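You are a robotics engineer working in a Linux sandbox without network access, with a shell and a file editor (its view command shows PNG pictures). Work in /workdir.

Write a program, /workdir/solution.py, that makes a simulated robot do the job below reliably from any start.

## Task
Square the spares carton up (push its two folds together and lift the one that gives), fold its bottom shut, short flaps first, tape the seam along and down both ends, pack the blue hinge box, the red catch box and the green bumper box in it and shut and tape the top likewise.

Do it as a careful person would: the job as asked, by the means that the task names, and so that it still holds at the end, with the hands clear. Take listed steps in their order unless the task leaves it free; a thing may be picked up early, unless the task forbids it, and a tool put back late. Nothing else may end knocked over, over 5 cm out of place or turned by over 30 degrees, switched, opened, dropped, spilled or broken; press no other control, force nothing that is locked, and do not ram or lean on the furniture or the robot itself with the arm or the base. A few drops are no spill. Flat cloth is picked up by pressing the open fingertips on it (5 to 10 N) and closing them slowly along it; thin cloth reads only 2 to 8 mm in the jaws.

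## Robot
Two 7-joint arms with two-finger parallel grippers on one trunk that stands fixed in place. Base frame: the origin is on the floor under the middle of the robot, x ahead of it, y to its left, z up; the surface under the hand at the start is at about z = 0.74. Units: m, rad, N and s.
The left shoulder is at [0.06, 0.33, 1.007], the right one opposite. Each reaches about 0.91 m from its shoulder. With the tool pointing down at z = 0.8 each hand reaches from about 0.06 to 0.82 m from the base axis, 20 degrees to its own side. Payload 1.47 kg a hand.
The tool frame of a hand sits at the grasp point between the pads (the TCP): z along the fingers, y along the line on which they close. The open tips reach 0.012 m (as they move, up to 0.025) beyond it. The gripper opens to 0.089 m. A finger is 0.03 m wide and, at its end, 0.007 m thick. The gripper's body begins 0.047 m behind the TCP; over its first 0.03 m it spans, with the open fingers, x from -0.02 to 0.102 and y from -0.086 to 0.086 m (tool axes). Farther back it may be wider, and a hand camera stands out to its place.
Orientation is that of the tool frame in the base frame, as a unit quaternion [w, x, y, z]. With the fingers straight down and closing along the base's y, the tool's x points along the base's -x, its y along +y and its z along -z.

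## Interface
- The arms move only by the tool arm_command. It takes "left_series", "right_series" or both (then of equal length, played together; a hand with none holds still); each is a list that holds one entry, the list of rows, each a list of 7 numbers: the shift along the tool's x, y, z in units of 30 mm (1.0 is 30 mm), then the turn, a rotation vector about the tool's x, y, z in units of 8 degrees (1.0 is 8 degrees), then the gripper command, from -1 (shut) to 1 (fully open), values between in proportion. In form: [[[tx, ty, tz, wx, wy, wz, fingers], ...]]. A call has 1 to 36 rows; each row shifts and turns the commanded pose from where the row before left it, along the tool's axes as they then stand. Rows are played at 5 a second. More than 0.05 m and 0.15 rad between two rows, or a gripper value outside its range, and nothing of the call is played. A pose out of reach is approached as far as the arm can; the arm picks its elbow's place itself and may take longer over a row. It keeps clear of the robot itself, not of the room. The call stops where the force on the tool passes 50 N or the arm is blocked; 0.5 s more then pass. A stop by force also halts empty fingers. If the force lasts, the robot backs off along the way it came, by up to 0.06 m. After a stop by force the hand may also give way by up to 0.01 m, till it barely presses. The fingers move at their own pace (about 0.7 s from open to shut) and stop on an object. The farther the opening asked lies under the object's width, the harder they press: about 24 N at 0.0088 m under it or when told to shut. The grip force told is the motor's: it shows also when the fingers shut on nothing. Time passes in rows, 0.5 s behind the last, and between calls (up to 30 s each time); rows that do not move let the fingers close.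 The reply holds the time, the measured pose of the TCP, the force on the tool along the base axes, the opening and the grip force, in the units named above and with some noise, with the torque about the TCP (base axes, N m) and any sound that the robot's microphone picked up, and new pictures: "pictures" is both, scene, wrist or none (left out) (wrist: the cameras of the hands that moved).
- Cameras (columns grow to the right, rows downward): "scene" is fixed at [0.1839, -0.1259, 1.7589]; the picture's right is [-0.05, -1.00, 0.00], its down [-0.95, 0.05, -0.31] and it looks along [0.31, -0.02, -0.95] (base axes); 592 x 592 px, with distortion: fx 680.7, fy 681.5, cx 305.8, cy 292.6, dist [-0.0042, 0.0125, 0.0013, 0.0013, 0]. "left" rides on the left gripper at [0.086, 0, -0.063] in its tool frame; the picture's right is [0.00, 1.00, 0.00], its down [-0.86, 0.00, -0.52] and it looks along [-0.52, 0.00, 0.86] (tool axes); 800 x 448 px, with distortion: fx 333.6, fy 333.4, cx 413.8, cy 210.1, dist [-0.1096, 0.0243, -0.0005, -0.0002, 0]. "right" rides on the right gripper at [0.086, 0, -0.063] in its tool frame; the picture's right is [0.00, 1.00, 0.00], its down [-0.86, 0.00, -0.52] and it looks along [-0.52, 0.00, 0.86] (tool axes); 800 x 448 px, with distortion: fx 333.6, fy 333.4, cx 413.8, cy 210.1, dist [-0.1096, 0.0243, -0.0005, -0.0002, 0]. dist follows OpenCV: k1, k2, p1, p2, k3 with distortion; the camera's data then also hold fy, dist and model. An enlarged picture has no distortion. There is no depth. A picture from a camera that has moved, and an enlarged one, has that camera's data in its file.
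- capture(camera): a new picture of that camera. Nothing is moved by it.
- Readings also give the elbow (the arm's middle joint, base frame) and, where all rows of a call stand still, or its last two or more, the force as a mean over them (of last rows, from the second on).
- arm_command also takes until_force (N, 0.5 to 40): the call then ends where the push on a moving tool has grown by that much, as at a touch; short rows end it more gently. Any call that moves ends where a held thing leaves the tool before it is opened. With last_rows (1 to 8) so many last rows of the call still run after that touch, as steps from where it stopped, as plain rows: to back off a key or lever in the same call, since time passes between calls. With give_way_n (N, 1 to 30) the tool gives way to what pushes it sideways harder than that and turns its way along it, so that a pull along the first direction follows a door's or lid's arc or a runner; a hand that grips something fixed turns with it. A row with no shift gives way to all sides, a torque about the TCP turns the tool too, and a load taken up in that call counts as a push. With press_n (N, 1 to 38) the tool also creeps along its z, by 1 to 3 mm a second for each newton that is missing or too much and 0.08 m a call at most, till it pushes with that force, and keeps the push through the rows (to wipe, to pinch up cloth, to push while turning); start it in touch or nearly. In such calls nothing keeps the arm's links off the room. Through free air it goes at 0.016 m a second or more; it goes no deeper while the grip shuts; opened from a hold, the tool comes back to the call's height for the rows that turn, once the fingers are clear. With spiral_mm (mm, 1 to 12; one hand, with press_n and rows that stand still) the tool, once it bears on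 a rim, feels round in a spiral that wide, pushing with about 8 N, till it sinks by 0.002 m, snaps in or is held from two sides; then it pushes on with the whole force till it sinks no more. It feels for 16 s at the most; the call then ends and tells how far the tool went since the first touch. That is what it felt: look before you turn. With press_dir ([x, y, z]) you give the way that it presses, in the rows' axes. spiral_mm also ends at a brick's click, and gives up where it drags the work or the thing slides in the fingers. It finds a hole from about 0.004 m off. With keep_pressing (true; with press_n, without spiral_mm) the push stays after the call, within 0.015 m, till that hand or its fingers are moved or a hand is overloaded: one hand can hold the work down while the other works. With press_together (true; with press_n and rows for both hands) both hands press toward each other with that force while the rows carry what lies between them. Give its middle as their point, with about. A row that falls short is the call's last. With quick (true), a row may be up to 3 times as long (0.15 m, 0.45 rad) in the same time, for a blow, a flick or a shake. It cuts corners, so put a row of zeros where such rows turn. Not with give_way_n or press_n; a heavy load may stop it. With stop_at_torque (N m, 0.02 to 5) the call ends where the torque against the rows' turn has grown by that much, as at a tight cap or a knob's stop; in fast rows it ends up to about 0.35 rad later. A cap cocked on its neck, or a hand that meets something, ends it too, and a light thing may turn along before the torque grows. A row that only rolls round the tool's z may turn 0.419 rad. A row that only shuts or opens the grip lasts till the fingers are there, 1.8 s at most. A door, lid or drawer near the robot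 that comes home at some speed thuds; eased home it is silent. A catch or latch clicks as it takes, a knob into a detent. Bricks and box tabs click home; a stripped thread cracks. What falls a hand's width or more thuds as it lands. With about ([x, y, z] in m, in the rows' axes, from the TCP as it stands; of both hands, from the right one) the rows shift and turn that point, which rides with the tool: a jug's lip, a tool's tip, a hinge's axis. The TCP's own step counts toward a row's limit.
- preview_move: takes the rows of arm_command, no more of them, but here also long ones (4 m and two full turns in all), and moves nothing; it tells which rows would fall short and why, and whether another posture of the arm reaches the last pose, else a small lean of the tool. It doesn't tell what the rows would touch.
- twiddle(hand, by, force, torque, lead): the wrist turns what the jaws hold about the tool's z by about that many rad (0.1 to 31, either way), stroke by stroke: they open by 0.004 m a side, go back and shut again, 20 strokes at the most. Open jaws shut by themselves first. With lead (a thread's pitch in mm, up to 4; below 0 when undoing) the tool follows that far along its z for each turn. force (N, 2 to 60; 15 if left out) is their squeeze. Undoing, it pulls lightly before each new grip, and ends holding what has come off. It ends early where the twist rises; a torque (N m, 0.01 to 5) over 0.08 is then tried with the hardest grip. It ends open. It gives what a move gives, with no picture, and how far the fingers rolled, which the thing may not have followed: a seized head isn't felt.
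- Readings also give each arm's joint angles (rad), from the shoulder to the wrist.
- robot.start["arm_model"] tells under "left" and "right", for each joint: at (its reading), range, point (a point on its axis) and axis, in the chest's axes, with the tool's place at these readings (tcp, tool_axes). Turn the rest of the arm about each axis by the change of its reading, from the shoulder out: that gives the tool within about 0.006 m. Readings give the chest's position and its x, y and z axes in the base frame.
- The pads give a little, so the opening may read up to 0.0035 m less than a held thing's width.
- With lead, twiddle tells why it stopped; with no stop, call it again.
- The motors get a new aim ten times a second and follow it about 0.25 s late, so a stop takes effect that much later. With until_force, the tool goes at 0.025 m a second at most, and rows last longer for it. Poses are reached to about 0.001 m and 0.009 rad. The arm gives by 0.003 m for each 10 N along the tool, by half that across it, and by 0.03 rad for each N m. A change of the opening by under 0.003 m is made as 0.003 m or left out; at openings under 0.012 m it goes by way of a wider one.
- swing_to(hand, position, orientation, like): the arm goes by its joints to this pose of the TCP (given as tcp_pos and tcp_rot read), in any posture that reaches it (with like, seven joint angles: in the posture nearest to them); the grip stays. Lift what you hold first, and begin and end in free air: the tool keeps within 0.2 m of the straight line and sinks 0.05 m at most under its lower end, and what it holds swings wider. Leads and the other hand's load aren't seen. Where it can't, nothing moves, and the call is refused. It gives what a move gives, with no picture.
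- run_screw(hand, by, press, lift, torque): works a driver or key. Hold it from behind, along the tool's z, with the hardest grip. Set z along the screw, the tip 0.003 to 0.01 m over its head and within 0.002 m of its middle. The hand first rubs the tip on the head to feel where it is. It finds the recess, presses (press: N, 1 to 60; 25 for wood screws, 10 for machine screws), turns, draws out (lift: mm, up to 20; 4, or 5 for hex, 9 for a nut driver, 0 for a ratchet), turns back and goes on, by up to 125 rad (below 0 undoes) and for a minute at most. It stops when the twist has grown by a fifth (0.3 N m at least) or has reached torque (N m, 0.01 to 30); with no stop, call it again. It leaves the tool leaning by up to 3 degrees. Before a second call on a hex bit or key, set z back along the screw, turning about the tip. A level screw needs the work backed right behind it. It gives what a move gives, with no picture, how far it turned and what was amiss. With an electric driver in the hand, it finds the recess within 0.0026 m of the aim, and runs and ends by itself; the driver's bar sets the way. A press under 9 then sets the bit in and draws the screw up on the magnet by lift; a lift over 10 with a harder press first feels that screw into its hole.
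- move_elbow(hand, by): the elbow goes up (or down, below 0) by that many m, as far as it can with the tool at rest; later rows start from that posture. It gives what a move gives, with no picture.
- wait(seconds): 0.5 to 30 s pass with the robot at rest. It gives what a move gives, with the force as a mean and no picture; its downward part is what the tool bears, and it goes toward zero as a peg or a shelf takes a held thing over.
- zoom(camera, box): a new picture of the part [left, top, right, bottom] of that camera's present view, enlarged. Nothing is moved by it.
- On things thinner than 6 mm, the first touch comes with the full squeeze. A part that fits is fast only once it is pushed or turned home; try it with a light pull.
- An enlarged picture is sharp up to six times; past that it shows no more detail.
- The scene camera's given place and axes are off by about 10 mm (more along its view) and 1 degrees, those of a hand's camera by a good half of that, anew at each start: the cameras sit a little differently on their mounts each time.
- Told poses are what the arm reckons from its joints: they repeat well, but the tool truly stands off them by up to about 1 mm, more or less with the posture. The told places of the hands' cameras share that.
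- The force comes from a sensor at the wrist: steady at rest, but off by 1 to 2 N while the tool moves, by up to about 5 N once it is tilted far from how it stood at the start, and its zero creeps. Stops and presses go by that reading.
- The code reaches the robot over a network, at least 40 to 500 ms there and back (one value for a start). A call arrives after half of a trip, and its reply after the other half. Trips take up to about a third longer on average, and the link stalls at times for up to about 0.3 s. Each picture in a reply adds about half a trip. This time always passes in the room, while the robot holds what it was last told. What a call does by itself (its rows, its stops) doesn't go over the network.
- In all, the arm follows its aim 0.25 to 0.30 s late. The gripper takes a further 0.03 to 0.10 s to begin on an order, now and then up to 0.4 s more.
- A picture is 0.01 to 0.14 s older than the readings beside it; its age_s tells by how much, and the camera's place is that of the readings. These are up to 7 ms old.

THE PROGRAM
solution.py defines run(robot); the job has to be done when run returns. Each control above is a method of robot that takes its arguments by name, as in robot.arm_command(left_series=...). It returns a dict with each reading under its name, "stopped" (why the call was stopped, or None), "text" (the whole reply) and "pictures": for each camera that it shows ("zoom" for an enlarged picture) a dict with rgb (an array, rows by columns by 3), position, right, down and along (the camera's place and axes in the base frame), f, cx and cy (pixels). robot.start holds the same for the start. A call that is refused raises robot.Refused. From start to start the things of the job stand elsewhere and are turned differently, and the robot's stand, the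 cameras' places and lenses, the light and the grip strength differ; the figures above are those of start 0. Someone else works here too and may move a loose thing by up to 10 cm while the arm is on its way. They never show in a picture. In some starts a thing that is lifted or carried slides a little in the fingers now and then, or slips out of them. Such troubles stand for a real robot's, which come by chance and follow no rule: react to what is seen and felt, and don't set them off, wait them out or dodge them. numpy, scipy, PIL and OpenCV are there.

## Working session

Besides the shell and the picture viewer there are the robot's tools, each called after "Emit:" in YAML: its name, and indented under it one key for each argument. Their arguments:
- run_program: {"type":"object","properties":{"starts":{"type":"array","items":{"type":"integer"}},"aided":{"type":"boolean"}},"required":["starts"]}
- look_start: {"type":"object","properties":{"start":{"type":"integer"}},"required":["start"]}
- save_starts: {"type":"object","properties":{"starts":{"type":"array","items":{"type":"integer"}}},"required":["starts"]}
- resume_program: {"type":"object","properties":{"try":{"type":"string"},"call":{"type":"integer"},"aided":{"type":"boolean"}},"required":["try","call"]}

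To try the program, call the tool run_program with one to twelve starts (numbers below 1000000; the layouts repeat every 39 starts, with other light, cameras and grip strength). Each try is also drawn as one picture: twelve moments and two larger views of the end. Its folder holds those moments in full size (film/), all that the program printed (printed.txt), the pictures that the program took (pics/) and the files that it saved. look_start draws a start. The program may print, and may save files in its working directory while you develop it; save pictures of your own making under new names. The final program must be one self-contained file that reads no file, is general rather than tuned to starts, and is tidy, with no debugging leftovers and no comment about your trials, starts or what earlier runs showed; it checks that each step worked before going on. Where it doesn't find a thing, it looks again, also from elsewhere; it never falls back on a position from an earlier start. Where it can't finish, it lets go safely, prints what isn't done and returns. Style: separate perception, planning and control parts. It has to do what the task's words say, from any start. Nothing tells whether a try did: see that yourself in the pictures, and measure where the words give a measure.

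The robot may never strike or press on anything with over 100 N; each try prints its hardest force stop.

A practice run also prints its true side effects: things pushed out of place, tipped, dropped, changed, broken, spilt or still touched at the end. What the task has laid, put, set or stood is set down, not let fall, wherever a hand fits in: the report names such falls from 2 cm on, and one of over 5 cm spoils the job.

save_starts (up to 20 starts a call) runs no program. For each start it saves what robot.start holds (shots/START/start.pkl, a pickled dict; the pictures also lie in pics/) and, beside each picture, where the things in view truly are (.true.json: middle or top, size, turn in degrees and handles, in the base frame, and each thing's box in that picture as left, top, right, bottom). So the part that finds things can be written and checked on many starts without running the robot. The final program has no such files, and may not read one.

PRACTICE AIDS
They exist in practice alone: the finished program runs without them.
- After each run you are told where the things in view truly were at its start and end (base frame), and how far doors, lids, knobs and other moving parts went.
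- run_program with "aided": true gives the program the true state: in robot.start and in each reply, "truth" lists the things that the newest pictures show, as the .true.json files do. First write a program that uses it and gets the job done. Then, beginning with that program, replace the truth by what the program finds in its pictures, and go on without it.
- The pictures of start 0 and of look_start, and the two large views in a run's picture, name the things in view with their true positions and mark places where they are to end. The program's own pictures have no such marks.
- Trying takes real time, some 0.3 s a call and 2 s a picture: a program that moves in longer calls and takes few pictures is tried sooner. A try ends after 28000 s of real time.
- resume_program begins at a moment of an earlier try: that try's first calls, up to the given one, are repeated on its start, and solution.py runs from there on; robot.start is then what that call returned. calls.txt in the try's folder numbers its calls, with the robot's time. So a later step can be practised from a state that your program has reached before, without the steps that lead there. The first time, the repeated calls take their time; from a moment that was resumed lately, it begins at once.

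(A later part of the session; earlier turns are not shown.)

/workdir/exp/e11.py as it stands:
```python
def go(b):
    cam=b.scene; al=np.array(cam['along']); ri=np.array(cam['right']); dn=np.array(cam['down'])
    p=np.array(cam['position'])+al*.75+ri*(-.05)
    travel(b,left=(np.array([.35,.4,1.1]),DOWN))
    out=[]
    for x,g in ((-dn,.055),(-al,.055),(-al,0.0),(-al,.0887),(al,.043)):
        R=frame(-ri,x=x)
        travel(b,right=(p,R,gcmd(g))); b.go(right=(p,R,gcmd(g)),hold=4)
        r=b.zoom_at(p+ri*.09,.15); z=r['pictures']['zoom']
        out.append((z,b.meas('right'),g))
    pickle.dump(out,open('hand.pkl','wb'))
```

Emit:
run_program:
  starts: [0]

```text
start 0: the program ran to its end; ended at 30 s after 16 calls; force stops 0; side effects: none; picture: runs/038_start0/film.png
truly, at the start (base frame, m): blue hinge box middle [0.481, 0.006, 0.758], turned -152.0 degrees; spares carton inside top [0.468, -0.13, 0.813], turned 161.0 degrees; red catch box middle [0.578, 0.165, 0.759], turned 147.0 degrees; green bumper box middle [0.65, -0.047, 0.754], turned 19.0 degrees; spares carton left top flap middle [0.456, -0.26, 0.748], turned to 0.0 degrees (shut 90.0, open 0.0); spares carton front top flap middle [0.426, -0.254, 0.742], turned to 0.0 degrees (shut 90.0, open 0.0); spares carton left wall middle [0.482, -0.182, 0.748], turned to 2.0 degrees (shut 90.0, open 0.0); spares carton back top flap middle [0.293, -0.209, 0.751], turned to 0.0 degrees (shut 90.0, open 0.0); spares carton back wall middle [0.321, -0.127, 0.751], turned to 178.0 degrees (shut 90.0, open 0.0); spares carton left bottom flap middle [0.509, -0.104, 0.748], turned to 0.0 degrees (shut 90.0, open 0.0); spares carton back bottom flap middle [0.349, -0.046,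 0.751], turned to 0.0 degrees (shut 90.0, open 0.0); spares carton front bottom flap middle [0.481, -0.091, 0.742], turned to 0.0 degrees (shut 90.0, open 0.0)
truly, at the end (base frame, m): blue hinge box middle [0.481, 0.006, 0.758], turned -152.0 degrees; spares carton inside top [0.468, -0.13, 0.813], turned 161.0 degrees; red catch box middle [0.578, 0.165, 0.759], turned 147.0 degrees; green bumper box middle [0.65, -0.047, 0.754], turned 19.0 degrees; spares carton back bottom flap middle [0.349, -0.046, 0.751], turned to 0.0 degrees (shut 90.0, open 0.0); spares carton front bottom flap middle [0.481, -0.091, 0.742], turned to 0.0 degrees (shut 90.0, open 0.0); spares carton left bottom flap middle [0.509, -0.104, 0.748], turned to 0.0 degrees (shut 90.0, open 0.0); spares carton back wall middle [0.321, -0.127, 0.751], turned to 178.0 degrees (shut 90.0, open 0.0); spares carton left wall middle [0.482, -0.182, 0.748], turned to 2.0 degrees (shut 90.0, open 0.0); spares carton back top flap middle [0.293, -0.209, 0.751], turned to 0.0 degrees (shut 90.0, open 0.0); spares carton left top flap middle [0.456, -0.26, 0.748], turned to 0.0 degrees (shut 90.0, open 0.0); spares carton front top flap middle [0.426, -0.254, 0.742], turned to 0.0 degrees (shut 90.0, open 0.0)
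truly, parts that move: spares carton left top flap turns from 90 (shut) to 0 (open) degrees: 0 at the start, 0 to 0 on the way, 0 at the end; spares carton front top flap turns from 90 (shut) to 0 (open) degrees: 0 at the start, 0 to 0 on the way, 0 at the end; spares carton left wall turns from 90 (shut) to 0 (open) degrees: 2 at the start, 2 to 2 on the way, 2 at the end; spares carton back top flap turns from 90 (shut) to 0 (open) degrees: 0 at the start, 0 to 0 on the way, 0 at the end; spares carton back wall turns from 90 (shut) to 0 (open) degrees: 178 at the start, 178 to 178 on the way, 178 at the end; spares carton left bottom flap turns from 90 (shut) to 0 (open) degrees: 0 at the start, 0 to 0 on the way, 0 at the end; spares carton back bottom flap turns from 90 (shut) to 0 (open) degrees: 0 at the start, 0 to 0 on the way, 0 at the end; spares carton front bottom flap turns from 90 (shut) to 0 (open) degrees: 0 at the start, 0 to 0 on the way, 0 at the end
```

```bash
cd /workdir; cat > tools/hand.py <<'EOF'
import pickle,numpy as np,cv2
D=pickle.load(open('runs/038_start0/hand.pkl','rb'))
ims=[]
for k,(z,(p,R),g) in enumerate(D):
    im=cv2.cvtColor(np.ascontiguousarray(z['rgb']),cv2.COLOR_RGB2BGR)
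    a=0 if k==0 else 1
    # rectify onto the tool plane: columns = behind TCP, rows = lateral
    S=3000; u,v=np.meshgrid(np.arange(780),np.arange(720))
    P=p+np.multiply.outer(-(u/S-.04),R[:,2])+np.multiply.outer(-(v/S-.13),R[:,a])
    d=P-np.array(z['position']); w=d@np.array(z['along'])
    o=cv2.remap(im,(z['cx']+z['f']*(d@np.array(z['right']))/w).astype('f4'),(z['cy']+z['f']*(d@np.array(z['down']))/w).astype('f4'),cv2.INTER_LINEAR)
    o=(255*(o/255.)**.6).astype('u1')
    for t in range(-4,23,2):
        x=int((t/100+.04)*S); cv2.line(o,(x,0),(x,720),(0,0,255) if t==0 else (255,160,0),1); cv2.putText(o,str(t),(x+2,14),0,.5,(0,0,255),1)
    for t in range(-10,13,2):
        y=int((.13-t/100)*S); cv2.line(o,(0,y),(780,y),(0,0,255) if t==0 else (255,160,0),1); cv2.putText(o,str(t),(2,y-2),0,.5,(0,0,255),1)
    ims.append(o)
cv2.imwrite('out/m.png',np.vstack([np.hstack(ims[:2]),np.hstack([ims[2],ims[4]])]))
EOF
python3 tools/hand.py
```

```text
(no output)
```

View /workdir/out/m.png

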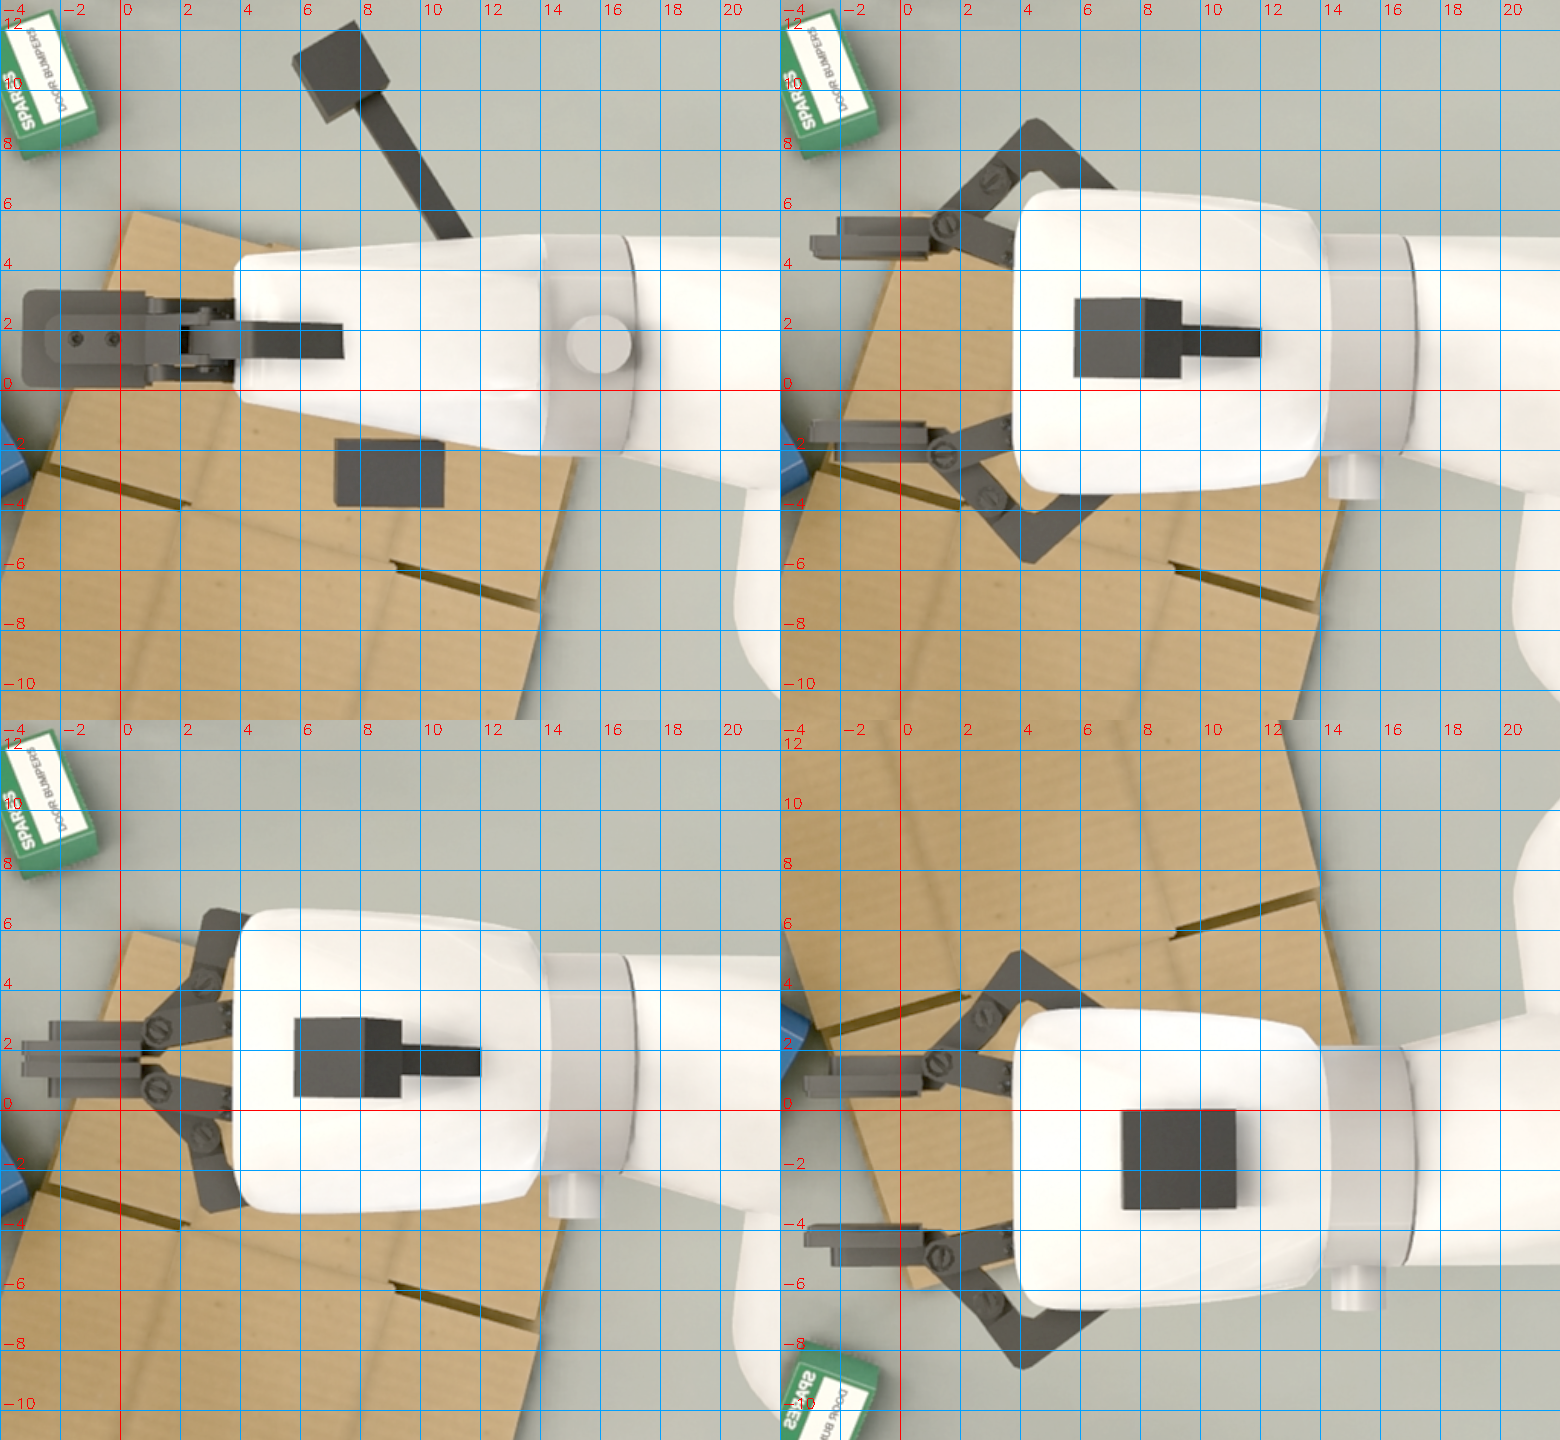

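```bash
cd /workdir
ls shots/0 shots/0/pics; python3 - <<'EOF'
import cv2,numpy as np,glob
ims=[]
for i in range(39):
    f=glob.glob(f'/workdir/shots/{i}/pics/*scene.png')[0]
    im=cv2.resize(cv2.imread(f),(296,296),interpolation=cv2.INTER_AREA); cv2.putText(im,str(i),(4,22),0,.8,(0,255,255),2); ims.append(im)
ims.append(ims[0]*0)
cv2.imwrite('/workdir/out/m.png',np.vstack([np.hstack(ims[i*5:i*5+5]) for i in range(4)]))
cv2.imwrite('/workdir/out/m2.png',np.vstack([np.hstack(ims[i*5:i*5+5]) for i in range(4,8)]))
EOF
```

```text
shots/0:
pics
start.pkl

shots/0/pics:
000_left.json
000_left.png
000_left.true.json
000_right.json
000_right.png
000_right.true.json
000_scene.json
000_scene.png
000_scene.true.json
```

View /workdir/out/m.png

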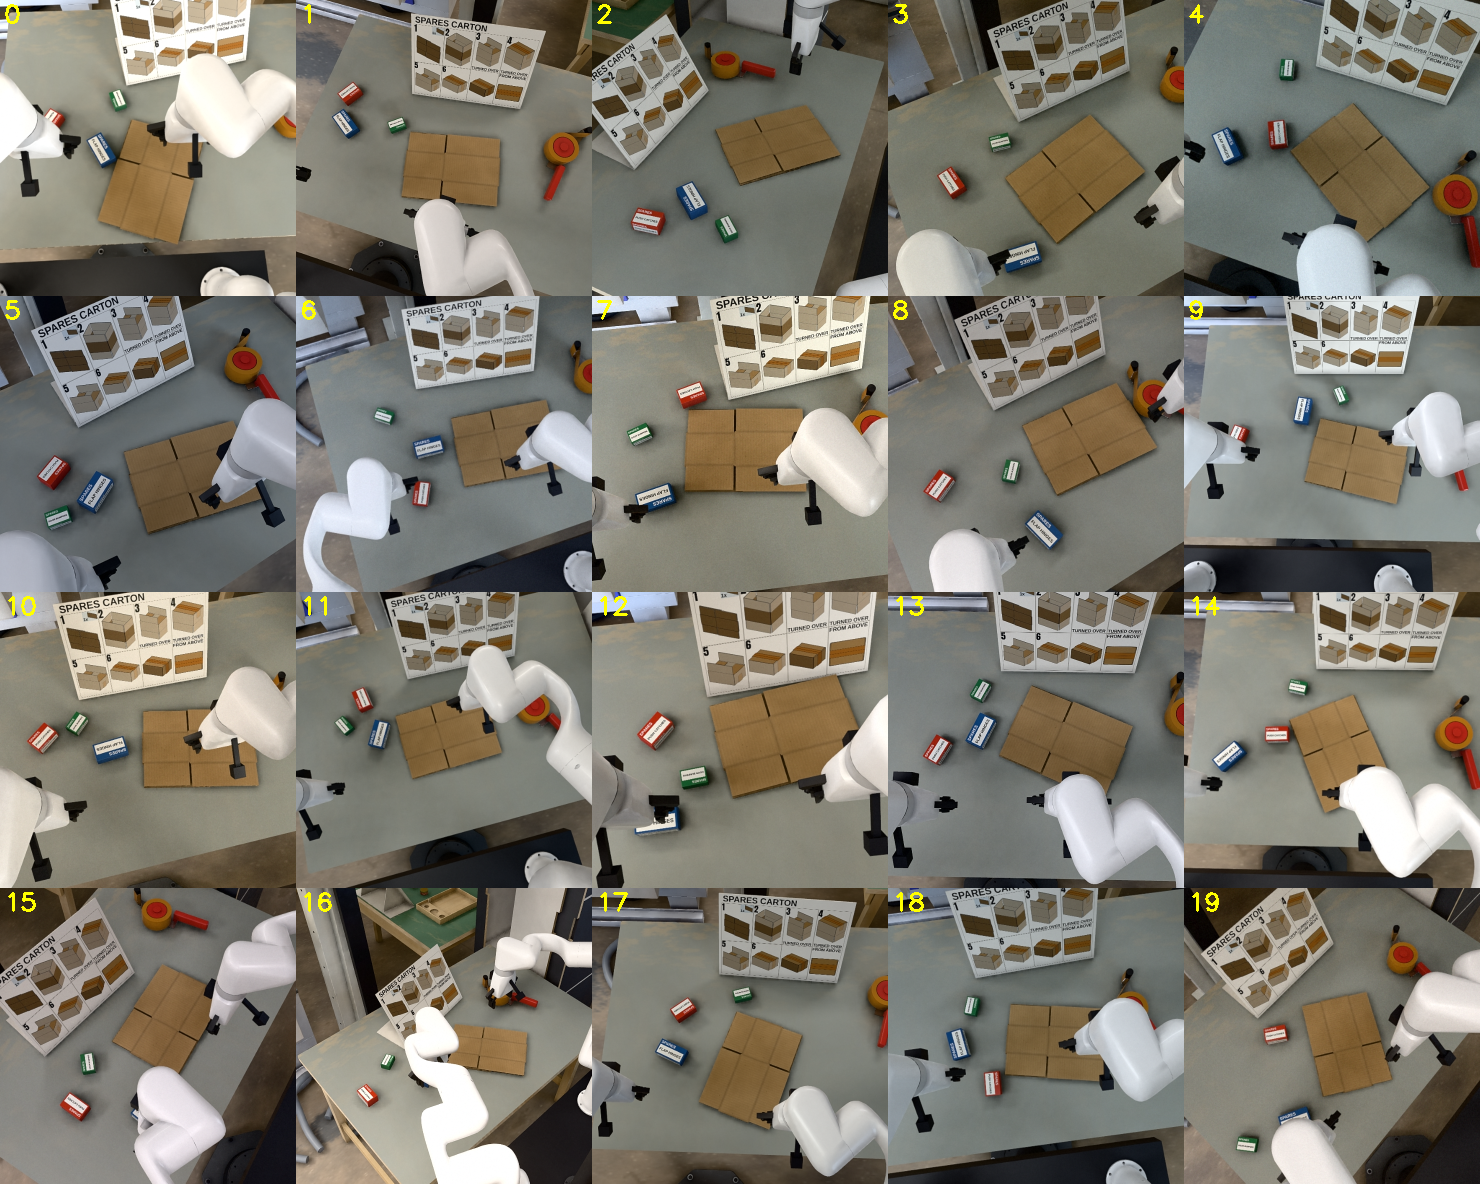

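View /workdir/out/m2.png

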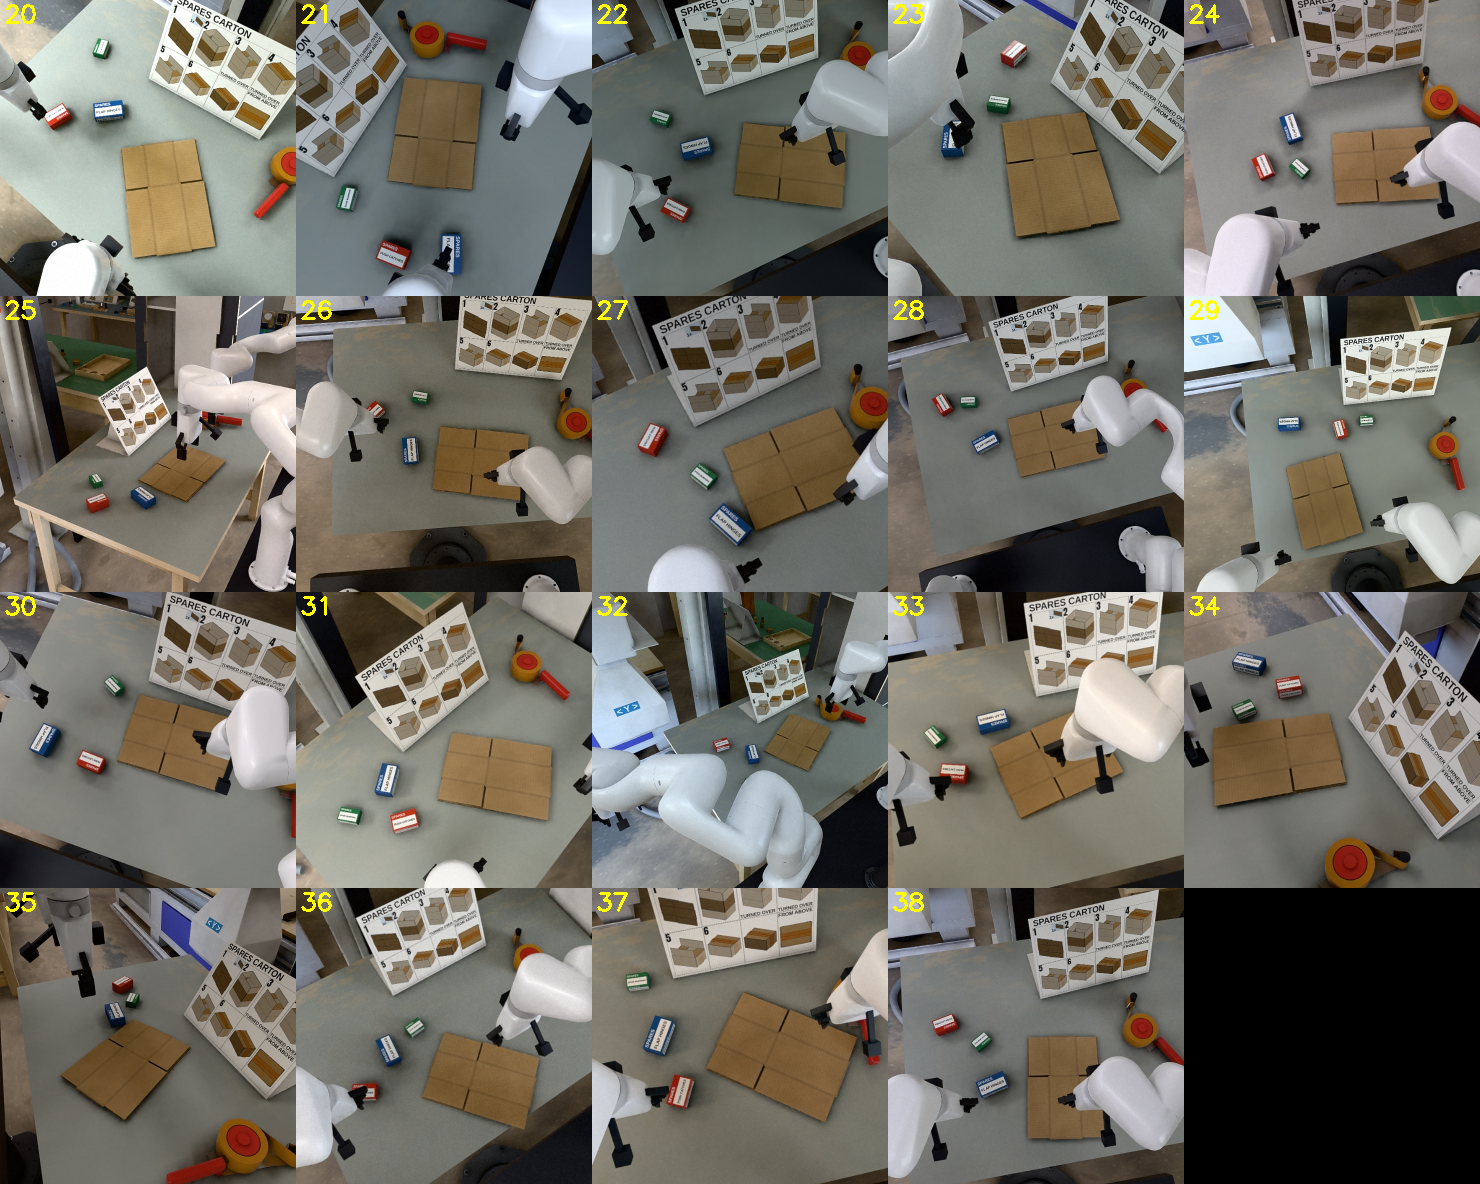

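```bash
cd /workdir; cat > tools/rect.py <<'EOF'
import pickle,numpy as np,cv2,json,glob,sys
def proj(c,P):
    d=P-np.array(c['position']); z=d@np.array(c['along']); x=d@np.array(c['right'])/z; y=d@np.array(c['down'])/z
    k1,k2,p1,p2,k3=c.get('dist',[0]*5); r=x*x+y*y; s=1+k1*r+k2*r*r+k3*r**3
    u=c['cx']+c['f']*(x*s+2*p1*x*y+p2*(r+2*x*x)); v=c['cy']+c.get('fy',c['f'])*(y*s+p1*(r+2*y*y)+2*p2*x*y)
    bad=(z<.02)|(r>2.5); u[bad]=-1; return u,v
S=250
if __name__=='__main__':
  ims=[]
  for i in range(39):
    st=pickle.load(open(f'shots/{i}/start.pkl','rb'))
    u,v=np.meshgrid(np.arange(375),np.arange(260)); P=np.dstack([1.16-v/S,.7-u/S,0*u+.74])
    o=np.zeros((260,375,3),'u1')
    for n in ('left','right','scene'):
        c=st['pictures'][n]; a,b=proj(c,P); w=cv2.remap(c['rgb'][...,::-1].copy(),a.astype('f4'),b.astype('f4'),1); m=w.sum(2)>0; o[m]=w[m]
    for x in (.3,.5,.7,.9): cv2.line(o,(0,int((1.16-x)*S)),(375,int((1.16-x)*S)),(255,255,0),1)
    for y in (-.6,-.3,0,.3,.6): cv2.line(o,(int((.7-y)*S),0),(int((.7-y)*S),260),(255,255,0),1)
    cv2.putText(o,str(i),(4,22),0,.8,(0,255,255),2); ims.append(o)
  ims.append(o*0)
  cv2.imwrite('out/m.png',np.vstack([np.hstack(ims[i*4:i*4+4]) for i in range(5)]))
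  cv2.imwrite('out/m2.png',np.vstack([np.hstack(ims[i*4:i*4+4]) for i in range(5,10)]))
  print({k:(v if k!='rgb' else v.shape) for k,v in st['pictures']['left'].items()}); print([k for k in st])
EOF
python3 tools/rect.py
```

```text
{'position': array([0.3569, 0.133 , 1.1004]), 'right': array([-9.e-04,  1.e+00, -1.e-03]), 'down': array([0.8574, 0.0013, 0.5147]), 'along': array([ 5.147e-01, -4.000e-04, -8.574e-01]), 'f': 333.6, 'cx': 413.8, 'cy': 210.1, 'fy': 333.4, 'dist': array([-0.1096,  0.0243, -0.0005, -0.0002,  0.    ]), 'model': 'radial', 'age_s': 0.027, 'rgb': (448, 800, 3)}
['stopped', 'text', 'clock', 'left_tcp_pos', 'left_tcp_rot', 'left_ft_force', 'left_moment', 'left_finger_gap', 'left_gripper_force', 'left_joint angles', 'left_elbow', 'right_tcp_pos', 'right_tcp_rot', 'right_ft_force', 'right_moment', 'right_finger_gap', 'right_gripper_force', 'right_joint angles', 'right_elbow', 'chest position', 'chest axes', 'pictures', 'arm_model']
```

View /workdir/out/m.png

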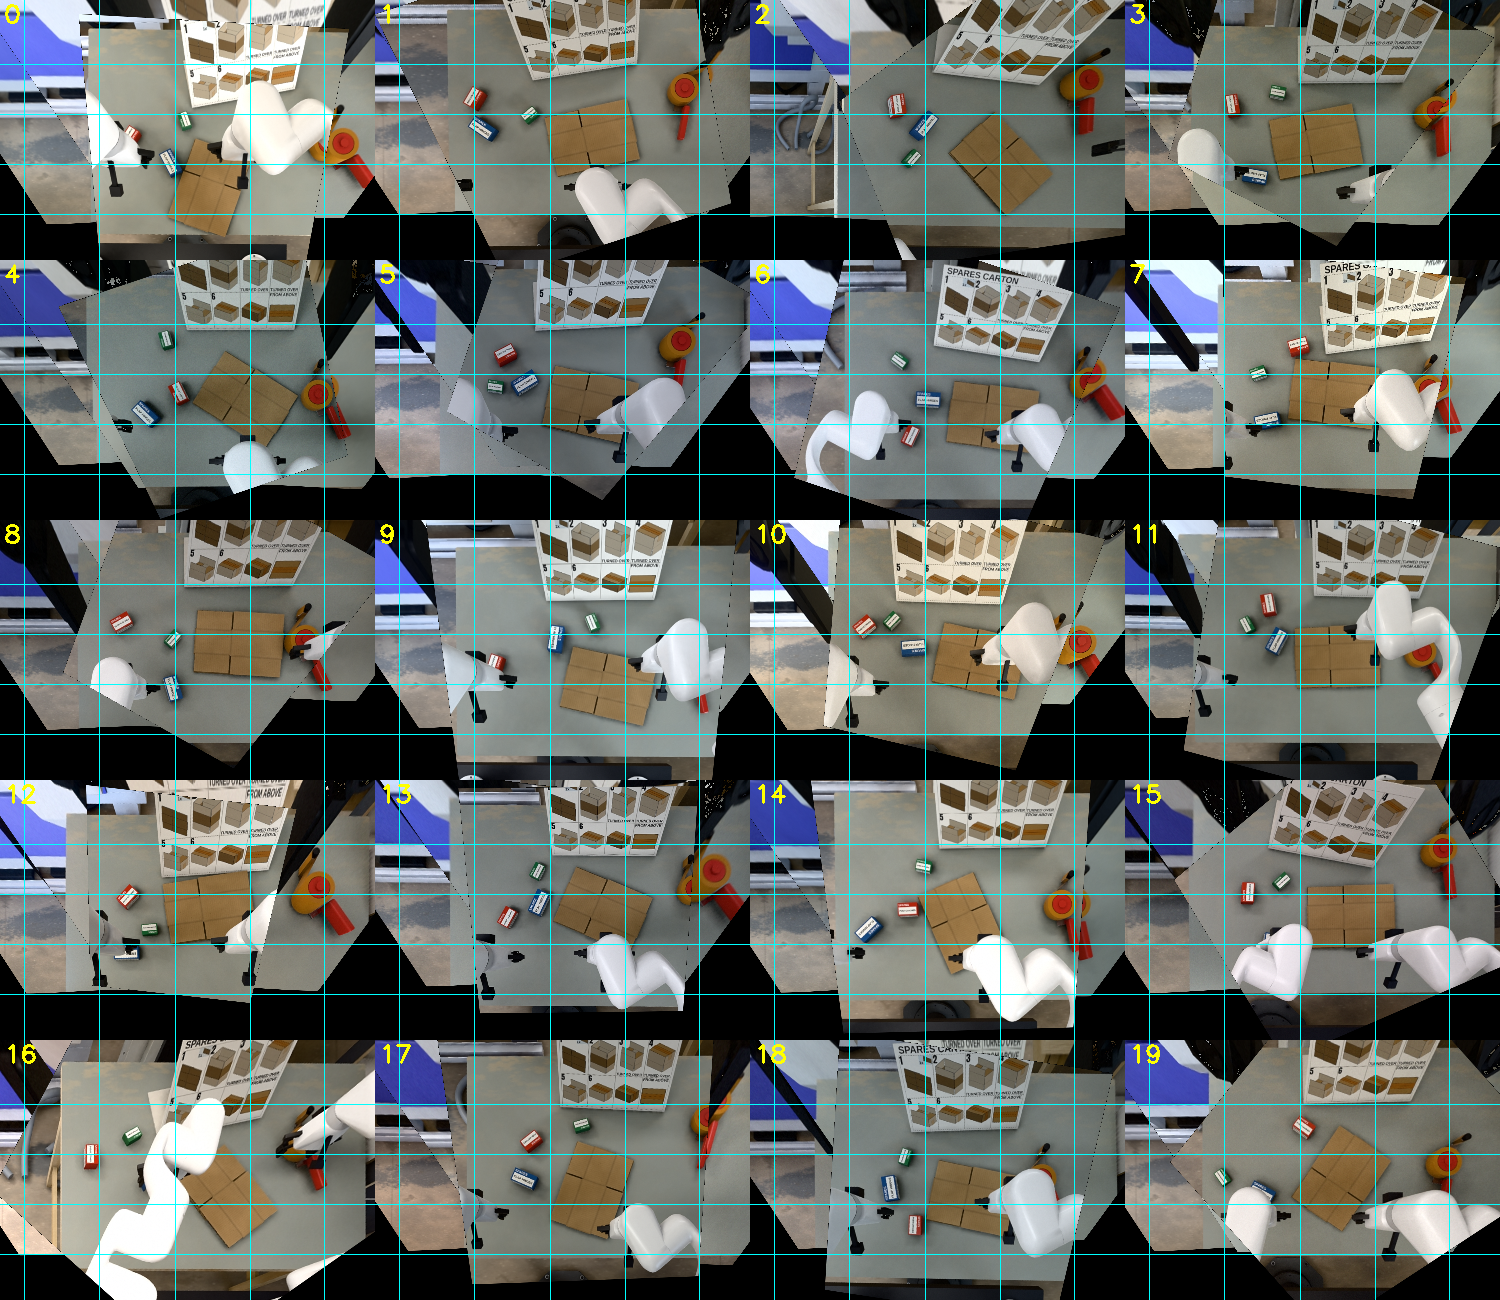

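View /workdir/out/m2.png

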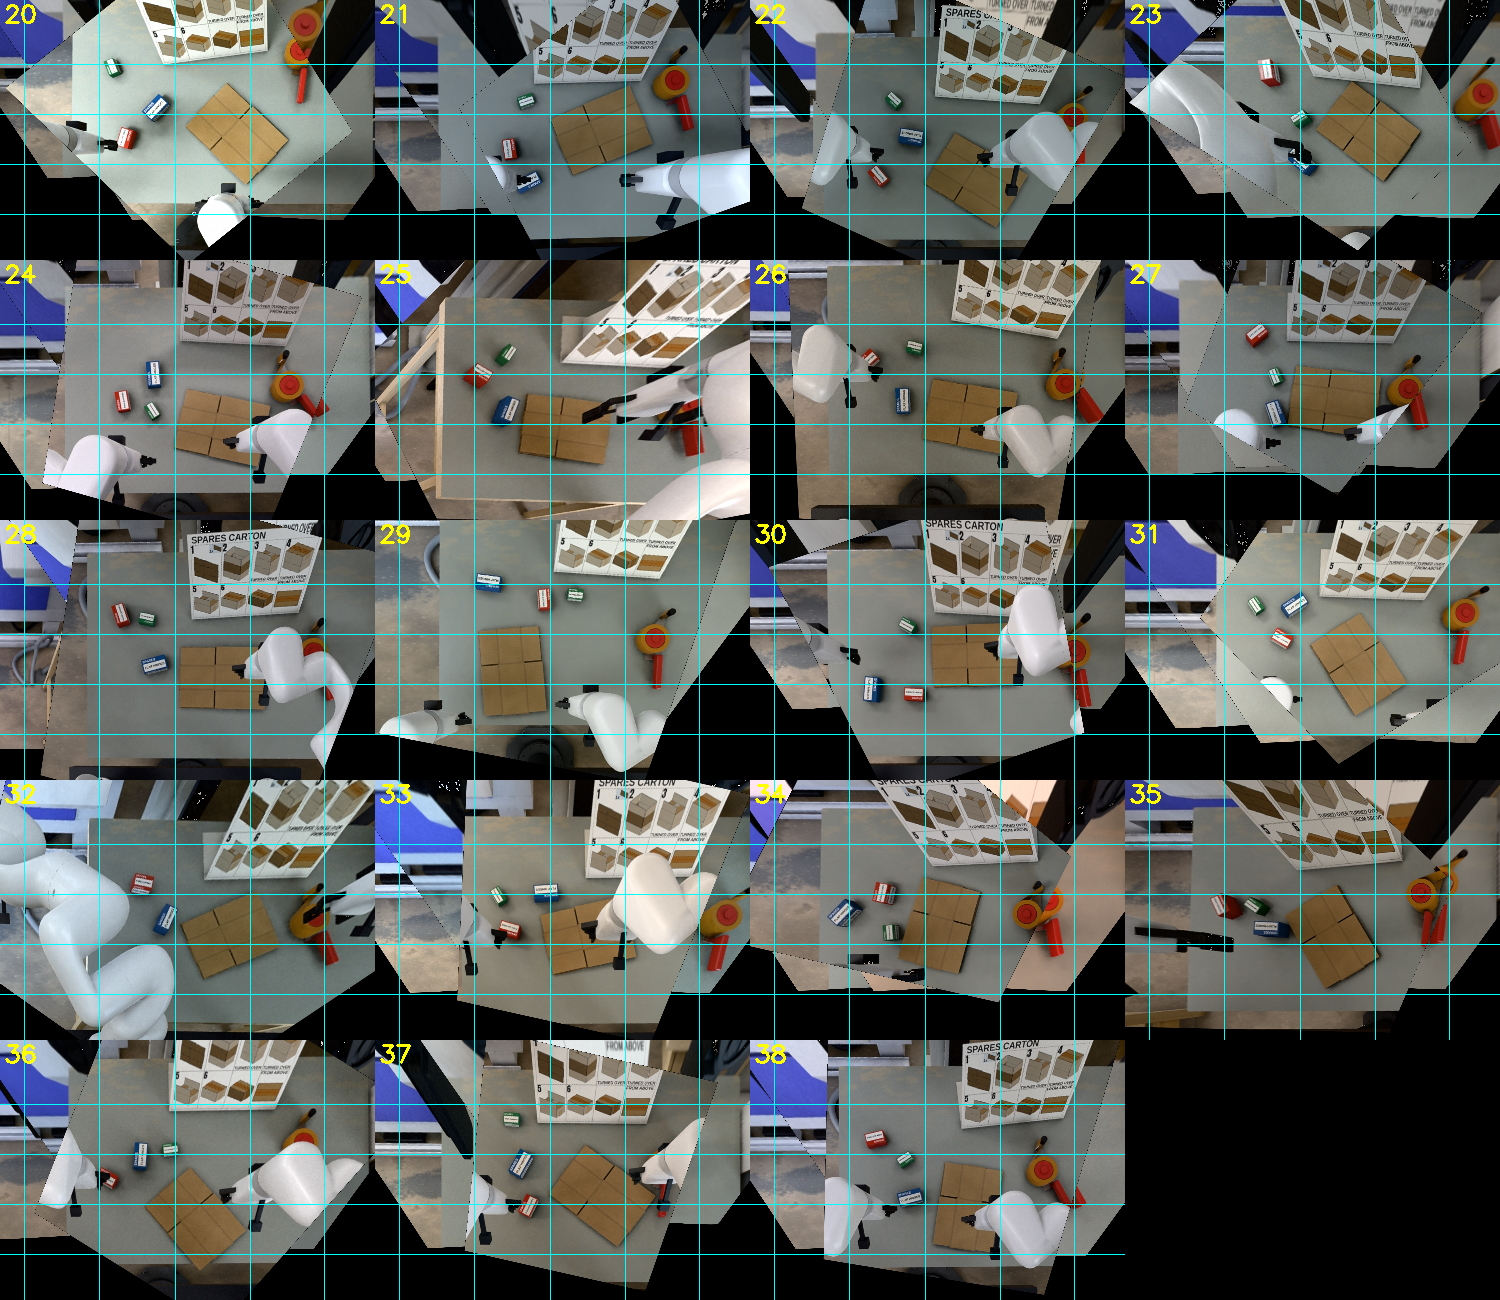

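```bash
cd /workdir
cat exp/c1.py exp/e3.py exp/e5.py exp/e6.py; cat runs/011_start1/log.txt | cut -c1-170 | head -60
```

```text
ex=rot(Z,rad(-78))@X; ey=np.cross(Z,ex); o=np.array([0.59,-0.112,0.74])
g=gcmd(0.05); tip=0.0232
def pose(d,x,z,t=0):   # the fingers' tip edge on side d stands at x,z
    R=lean(d,rad(t)); return (o+ex*x+Z*z-R@np.array([-0.015,0,tip]),R,g)
def tipxz(b,h):
    p,R=b.meas(h); q=p+R@np.array([-0.015,0,tip])-o; return "%.1f,%.1f"%(q@ex*1000,q[2]*1000)
L=lambda x,z,t=0:pose(ex,x,z,t); Rr=lambda x,z,t=0:pose(-ex,x,z,t)
def go(b):
    b.B=np.c_[ex,ey,Z]; b.grip={'left':g,'right':g}
    # lean the left hand well back
    b.go(left=L(-0.103,0.0,0)[:1]+(None,),v=.05)
    def LL(t): 
        R=lean(ex,rad(t)); return (o+ex*-0.102+Z*.001-R@np.array([0.015,0,tip])-ex*.03*math.cos(rad(t)),R,g)
    b.go(left=[LL(t) for t in (10,20,30,45,60)],v=.05,hold=2); b.st(); snap(b,o+ex*.07+Z*.05)
    def C(a,s=0.12):
        a=rad(a); return Rr(0.1+s*math.cos(a)+.0035*math.sin(a),0.0035+s*math.sin(a)-0.0035*math.cos(a),max(8,math.degrees(a)-80))
    for amax in (100,120,140):
        b.go(right=[C(a) for a in range(70,amax+1,10)],v=.06,hold=2); b.st(amax); snap(b,o+ex*.07+Z*.05)
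        b.go(right=[C(a) for a in range(amax,39,-10)],v=.06,hold=2); b.st(); snap(b,o+ex*.07+Z*.05)
def go(b):
    b.B=np.eye(3)
    p,R=b.cmd['left']; q,S=b.cmd['right']; ex=rot(Z,rad(-78))@X
    b.go(left=[(p-ex*.06,None),(p-ex*.06+Z*.1,None)],right=(q+Z*.1,None),v=.1,hold=2)
    snap(b,[.59,-.1,.8]); plog(b)
    P=truth_carton(b); t=b.T['spares carton']; ex=rot(Z,rad(t['yaw']))@X; a=rad(b.T['spares carton left wall']['now'])
    c=np.array(t['centre'])+ex*.07*math.cos(a)+Z*.0717; b.log(c)
    both=lambda c,ex,th,half:dict(left=clamp(c,ex,rad(th),-1,half),right=clamp(c,ex,rad(th),1,half))
    travel(b,**both(c+Z*.05,ex,-45,.135))
    b.go(**both(c,ex,-45,.125)); b.go(**both(c,ex,-45,.097),v=.03,hold=2); b.st('clamped')
    snap(b,c)
    c1=np.array([.44,-.18,.74+.16]); y0=t['yaw']; y1=-110
    L=[both(c+Z*.085,ex,-45,.097)]
    for i in range(1,13):
        s=i/12; L.append(both((c+Z*.085)*(1-s)+c1*s,rot(Z,rad(y0+(y1-y0)*s))@X,-45+90*s,.097))
    b.go(left=[l['left'] for l in L],right=[l['right'] for l in L],v=.1,hold=2); b.st('turned'); snap(b,c1); plog(b)
    ex=rot(Z,rad(y1))@X; c1[2]=.74+.122
    b.go(**both(c1,ex,45,.097),v=.05,hold=2); b.st('down')
    b.go(**both(c1,ex,45,.13),v=.05,hold=2); b.st('free'); snap(b,c1); plog(b)
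def go(b):
    b.B=np.eye(3)
    c=np.array([.4405,-.175,.9115]); ex=rot(Z,rad(-111.2))@X; en=np.cross(Z,ex)
    def off(P,d): return [(p+v,R,g) for (p,R,g),v in zip(P,d)]
    b.go(left=(b.cmd['left'][0]+Z*.09,None),right=(b.cmd['right'][0]+Z*.09,None))
    G=lambda a,r=.052,t=35:[on_flap(c+s*en*.07175+s*ex*.015*math.sin(rad(a))**2,s*en,a,r,lean(-s*ex,rad(t))) for s in (-1,1)]
    P=G(0); two(b,[off(P,(-en*.025+Z*.05,en*.025+Z*.05)),off(P,(-en*.025,en*.025))],hold=2)
    for A in ((0,10,20),(30,),(40,),(50,60),(70,80),(90,),(96,)):
        r=two(b,[G(a,.052 if a<65 else .045) for a in A],v=.04,hold=2,until_force=20); b.st(A); snap(b,c)
        if r['stopped']: break
    two(b,[G(a) for a in range(A[-1],-1,-15)],v=.06,hold=2); b.st(); snap(b,c); plog(b)
[3]  |l e-0,1,15 F -13.5,-5.6,27.7 |r e-2,-1,-2 F 3.3,0.0,1.6
        C[0.589, -0.108, 0.76] y-78.0 t10 lew=68 riw=68 baw=112 letf=0 lebf=0 ritf=-0 ribf=-0 batf=0 babf=0 frtf=0 frbf=0
[5] 100 |l e-0,1,15 F -12.6,-4.5,26.4 |r e-5,3,19 F -1.6,-8.2,34.2 g55.6
        C[0.59, -0.108, 0.76] y-78.0 t11 lew=108 riw=108 letf=0 lebf=0 ritf=-0 ribf=-0 baw=72 batf=0 babf=0 frtf=0 frbf=0
[7]  |l e-1,2,16 F -14.9,-6.0,29.8 |r e11,-0,7 F 16.7,0.2,11.8 g52.8
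        C[0.591, -0.106, 0.761] y-78.0 t11 lew=48 riw=48 baw=132 lebf=0 letf=0 ribf=-0 ritf=-0 babf=0 batf=0 frbf=0 frtf=0
   !! stopped in row 16 (left hand): the held thing left the tool
[10] 120 |l e-0,2,15 F -1.8,0.5,-0.6 |r F 1.8,-1.4,-0.3
        C[0.59, -0.109, 0.762] y-78.0 t10 riw=129 lew=129 ribf=-0 ritf=-0 lebf=0 letf=0 baw=51 frbf=0 frtf=0 babf=0 batf=0
[12]  |l e-0,2,15 F -0.6,0.4,0.1 |r F -0.0,-0.5,-0.2
        C[0.591, -0.109, 0.759] y-78.0 t10 riw=70 lew=70 ribf=-0 letf=0 lebf=0 ritf=-0 baw=110 frtf=0 frbf=0 babf=0 batf=0
[14] 140 |l e-5,5,15 F -8.3,1.4,1.1 |r e17,4,19 F 20.6,-7.9,31.0 g57.2
        C[0.593, -0.103, 0.761] y-78.0 t11 riw=135 lew=135 ribf=-0 ritf=-0 lebf=0 letf=0 baw=45 frbf=0 frtf=0 babf=0 batf=0
   !! stopped in row 7 (right hand): the held thing left the tool
[17]  |l e-0,2,15 F -1.0,0.4,0.1 |r F 0.1,-0.5,-0.2
        C[0.592, -0.109, 0.759] y-78.0 t10 lew=81 riw=81 lebf=0 letf=0 ribf=-0 ritf=-0 frbf=0 frtf=0 baw=99 babf=0 batf=0
```

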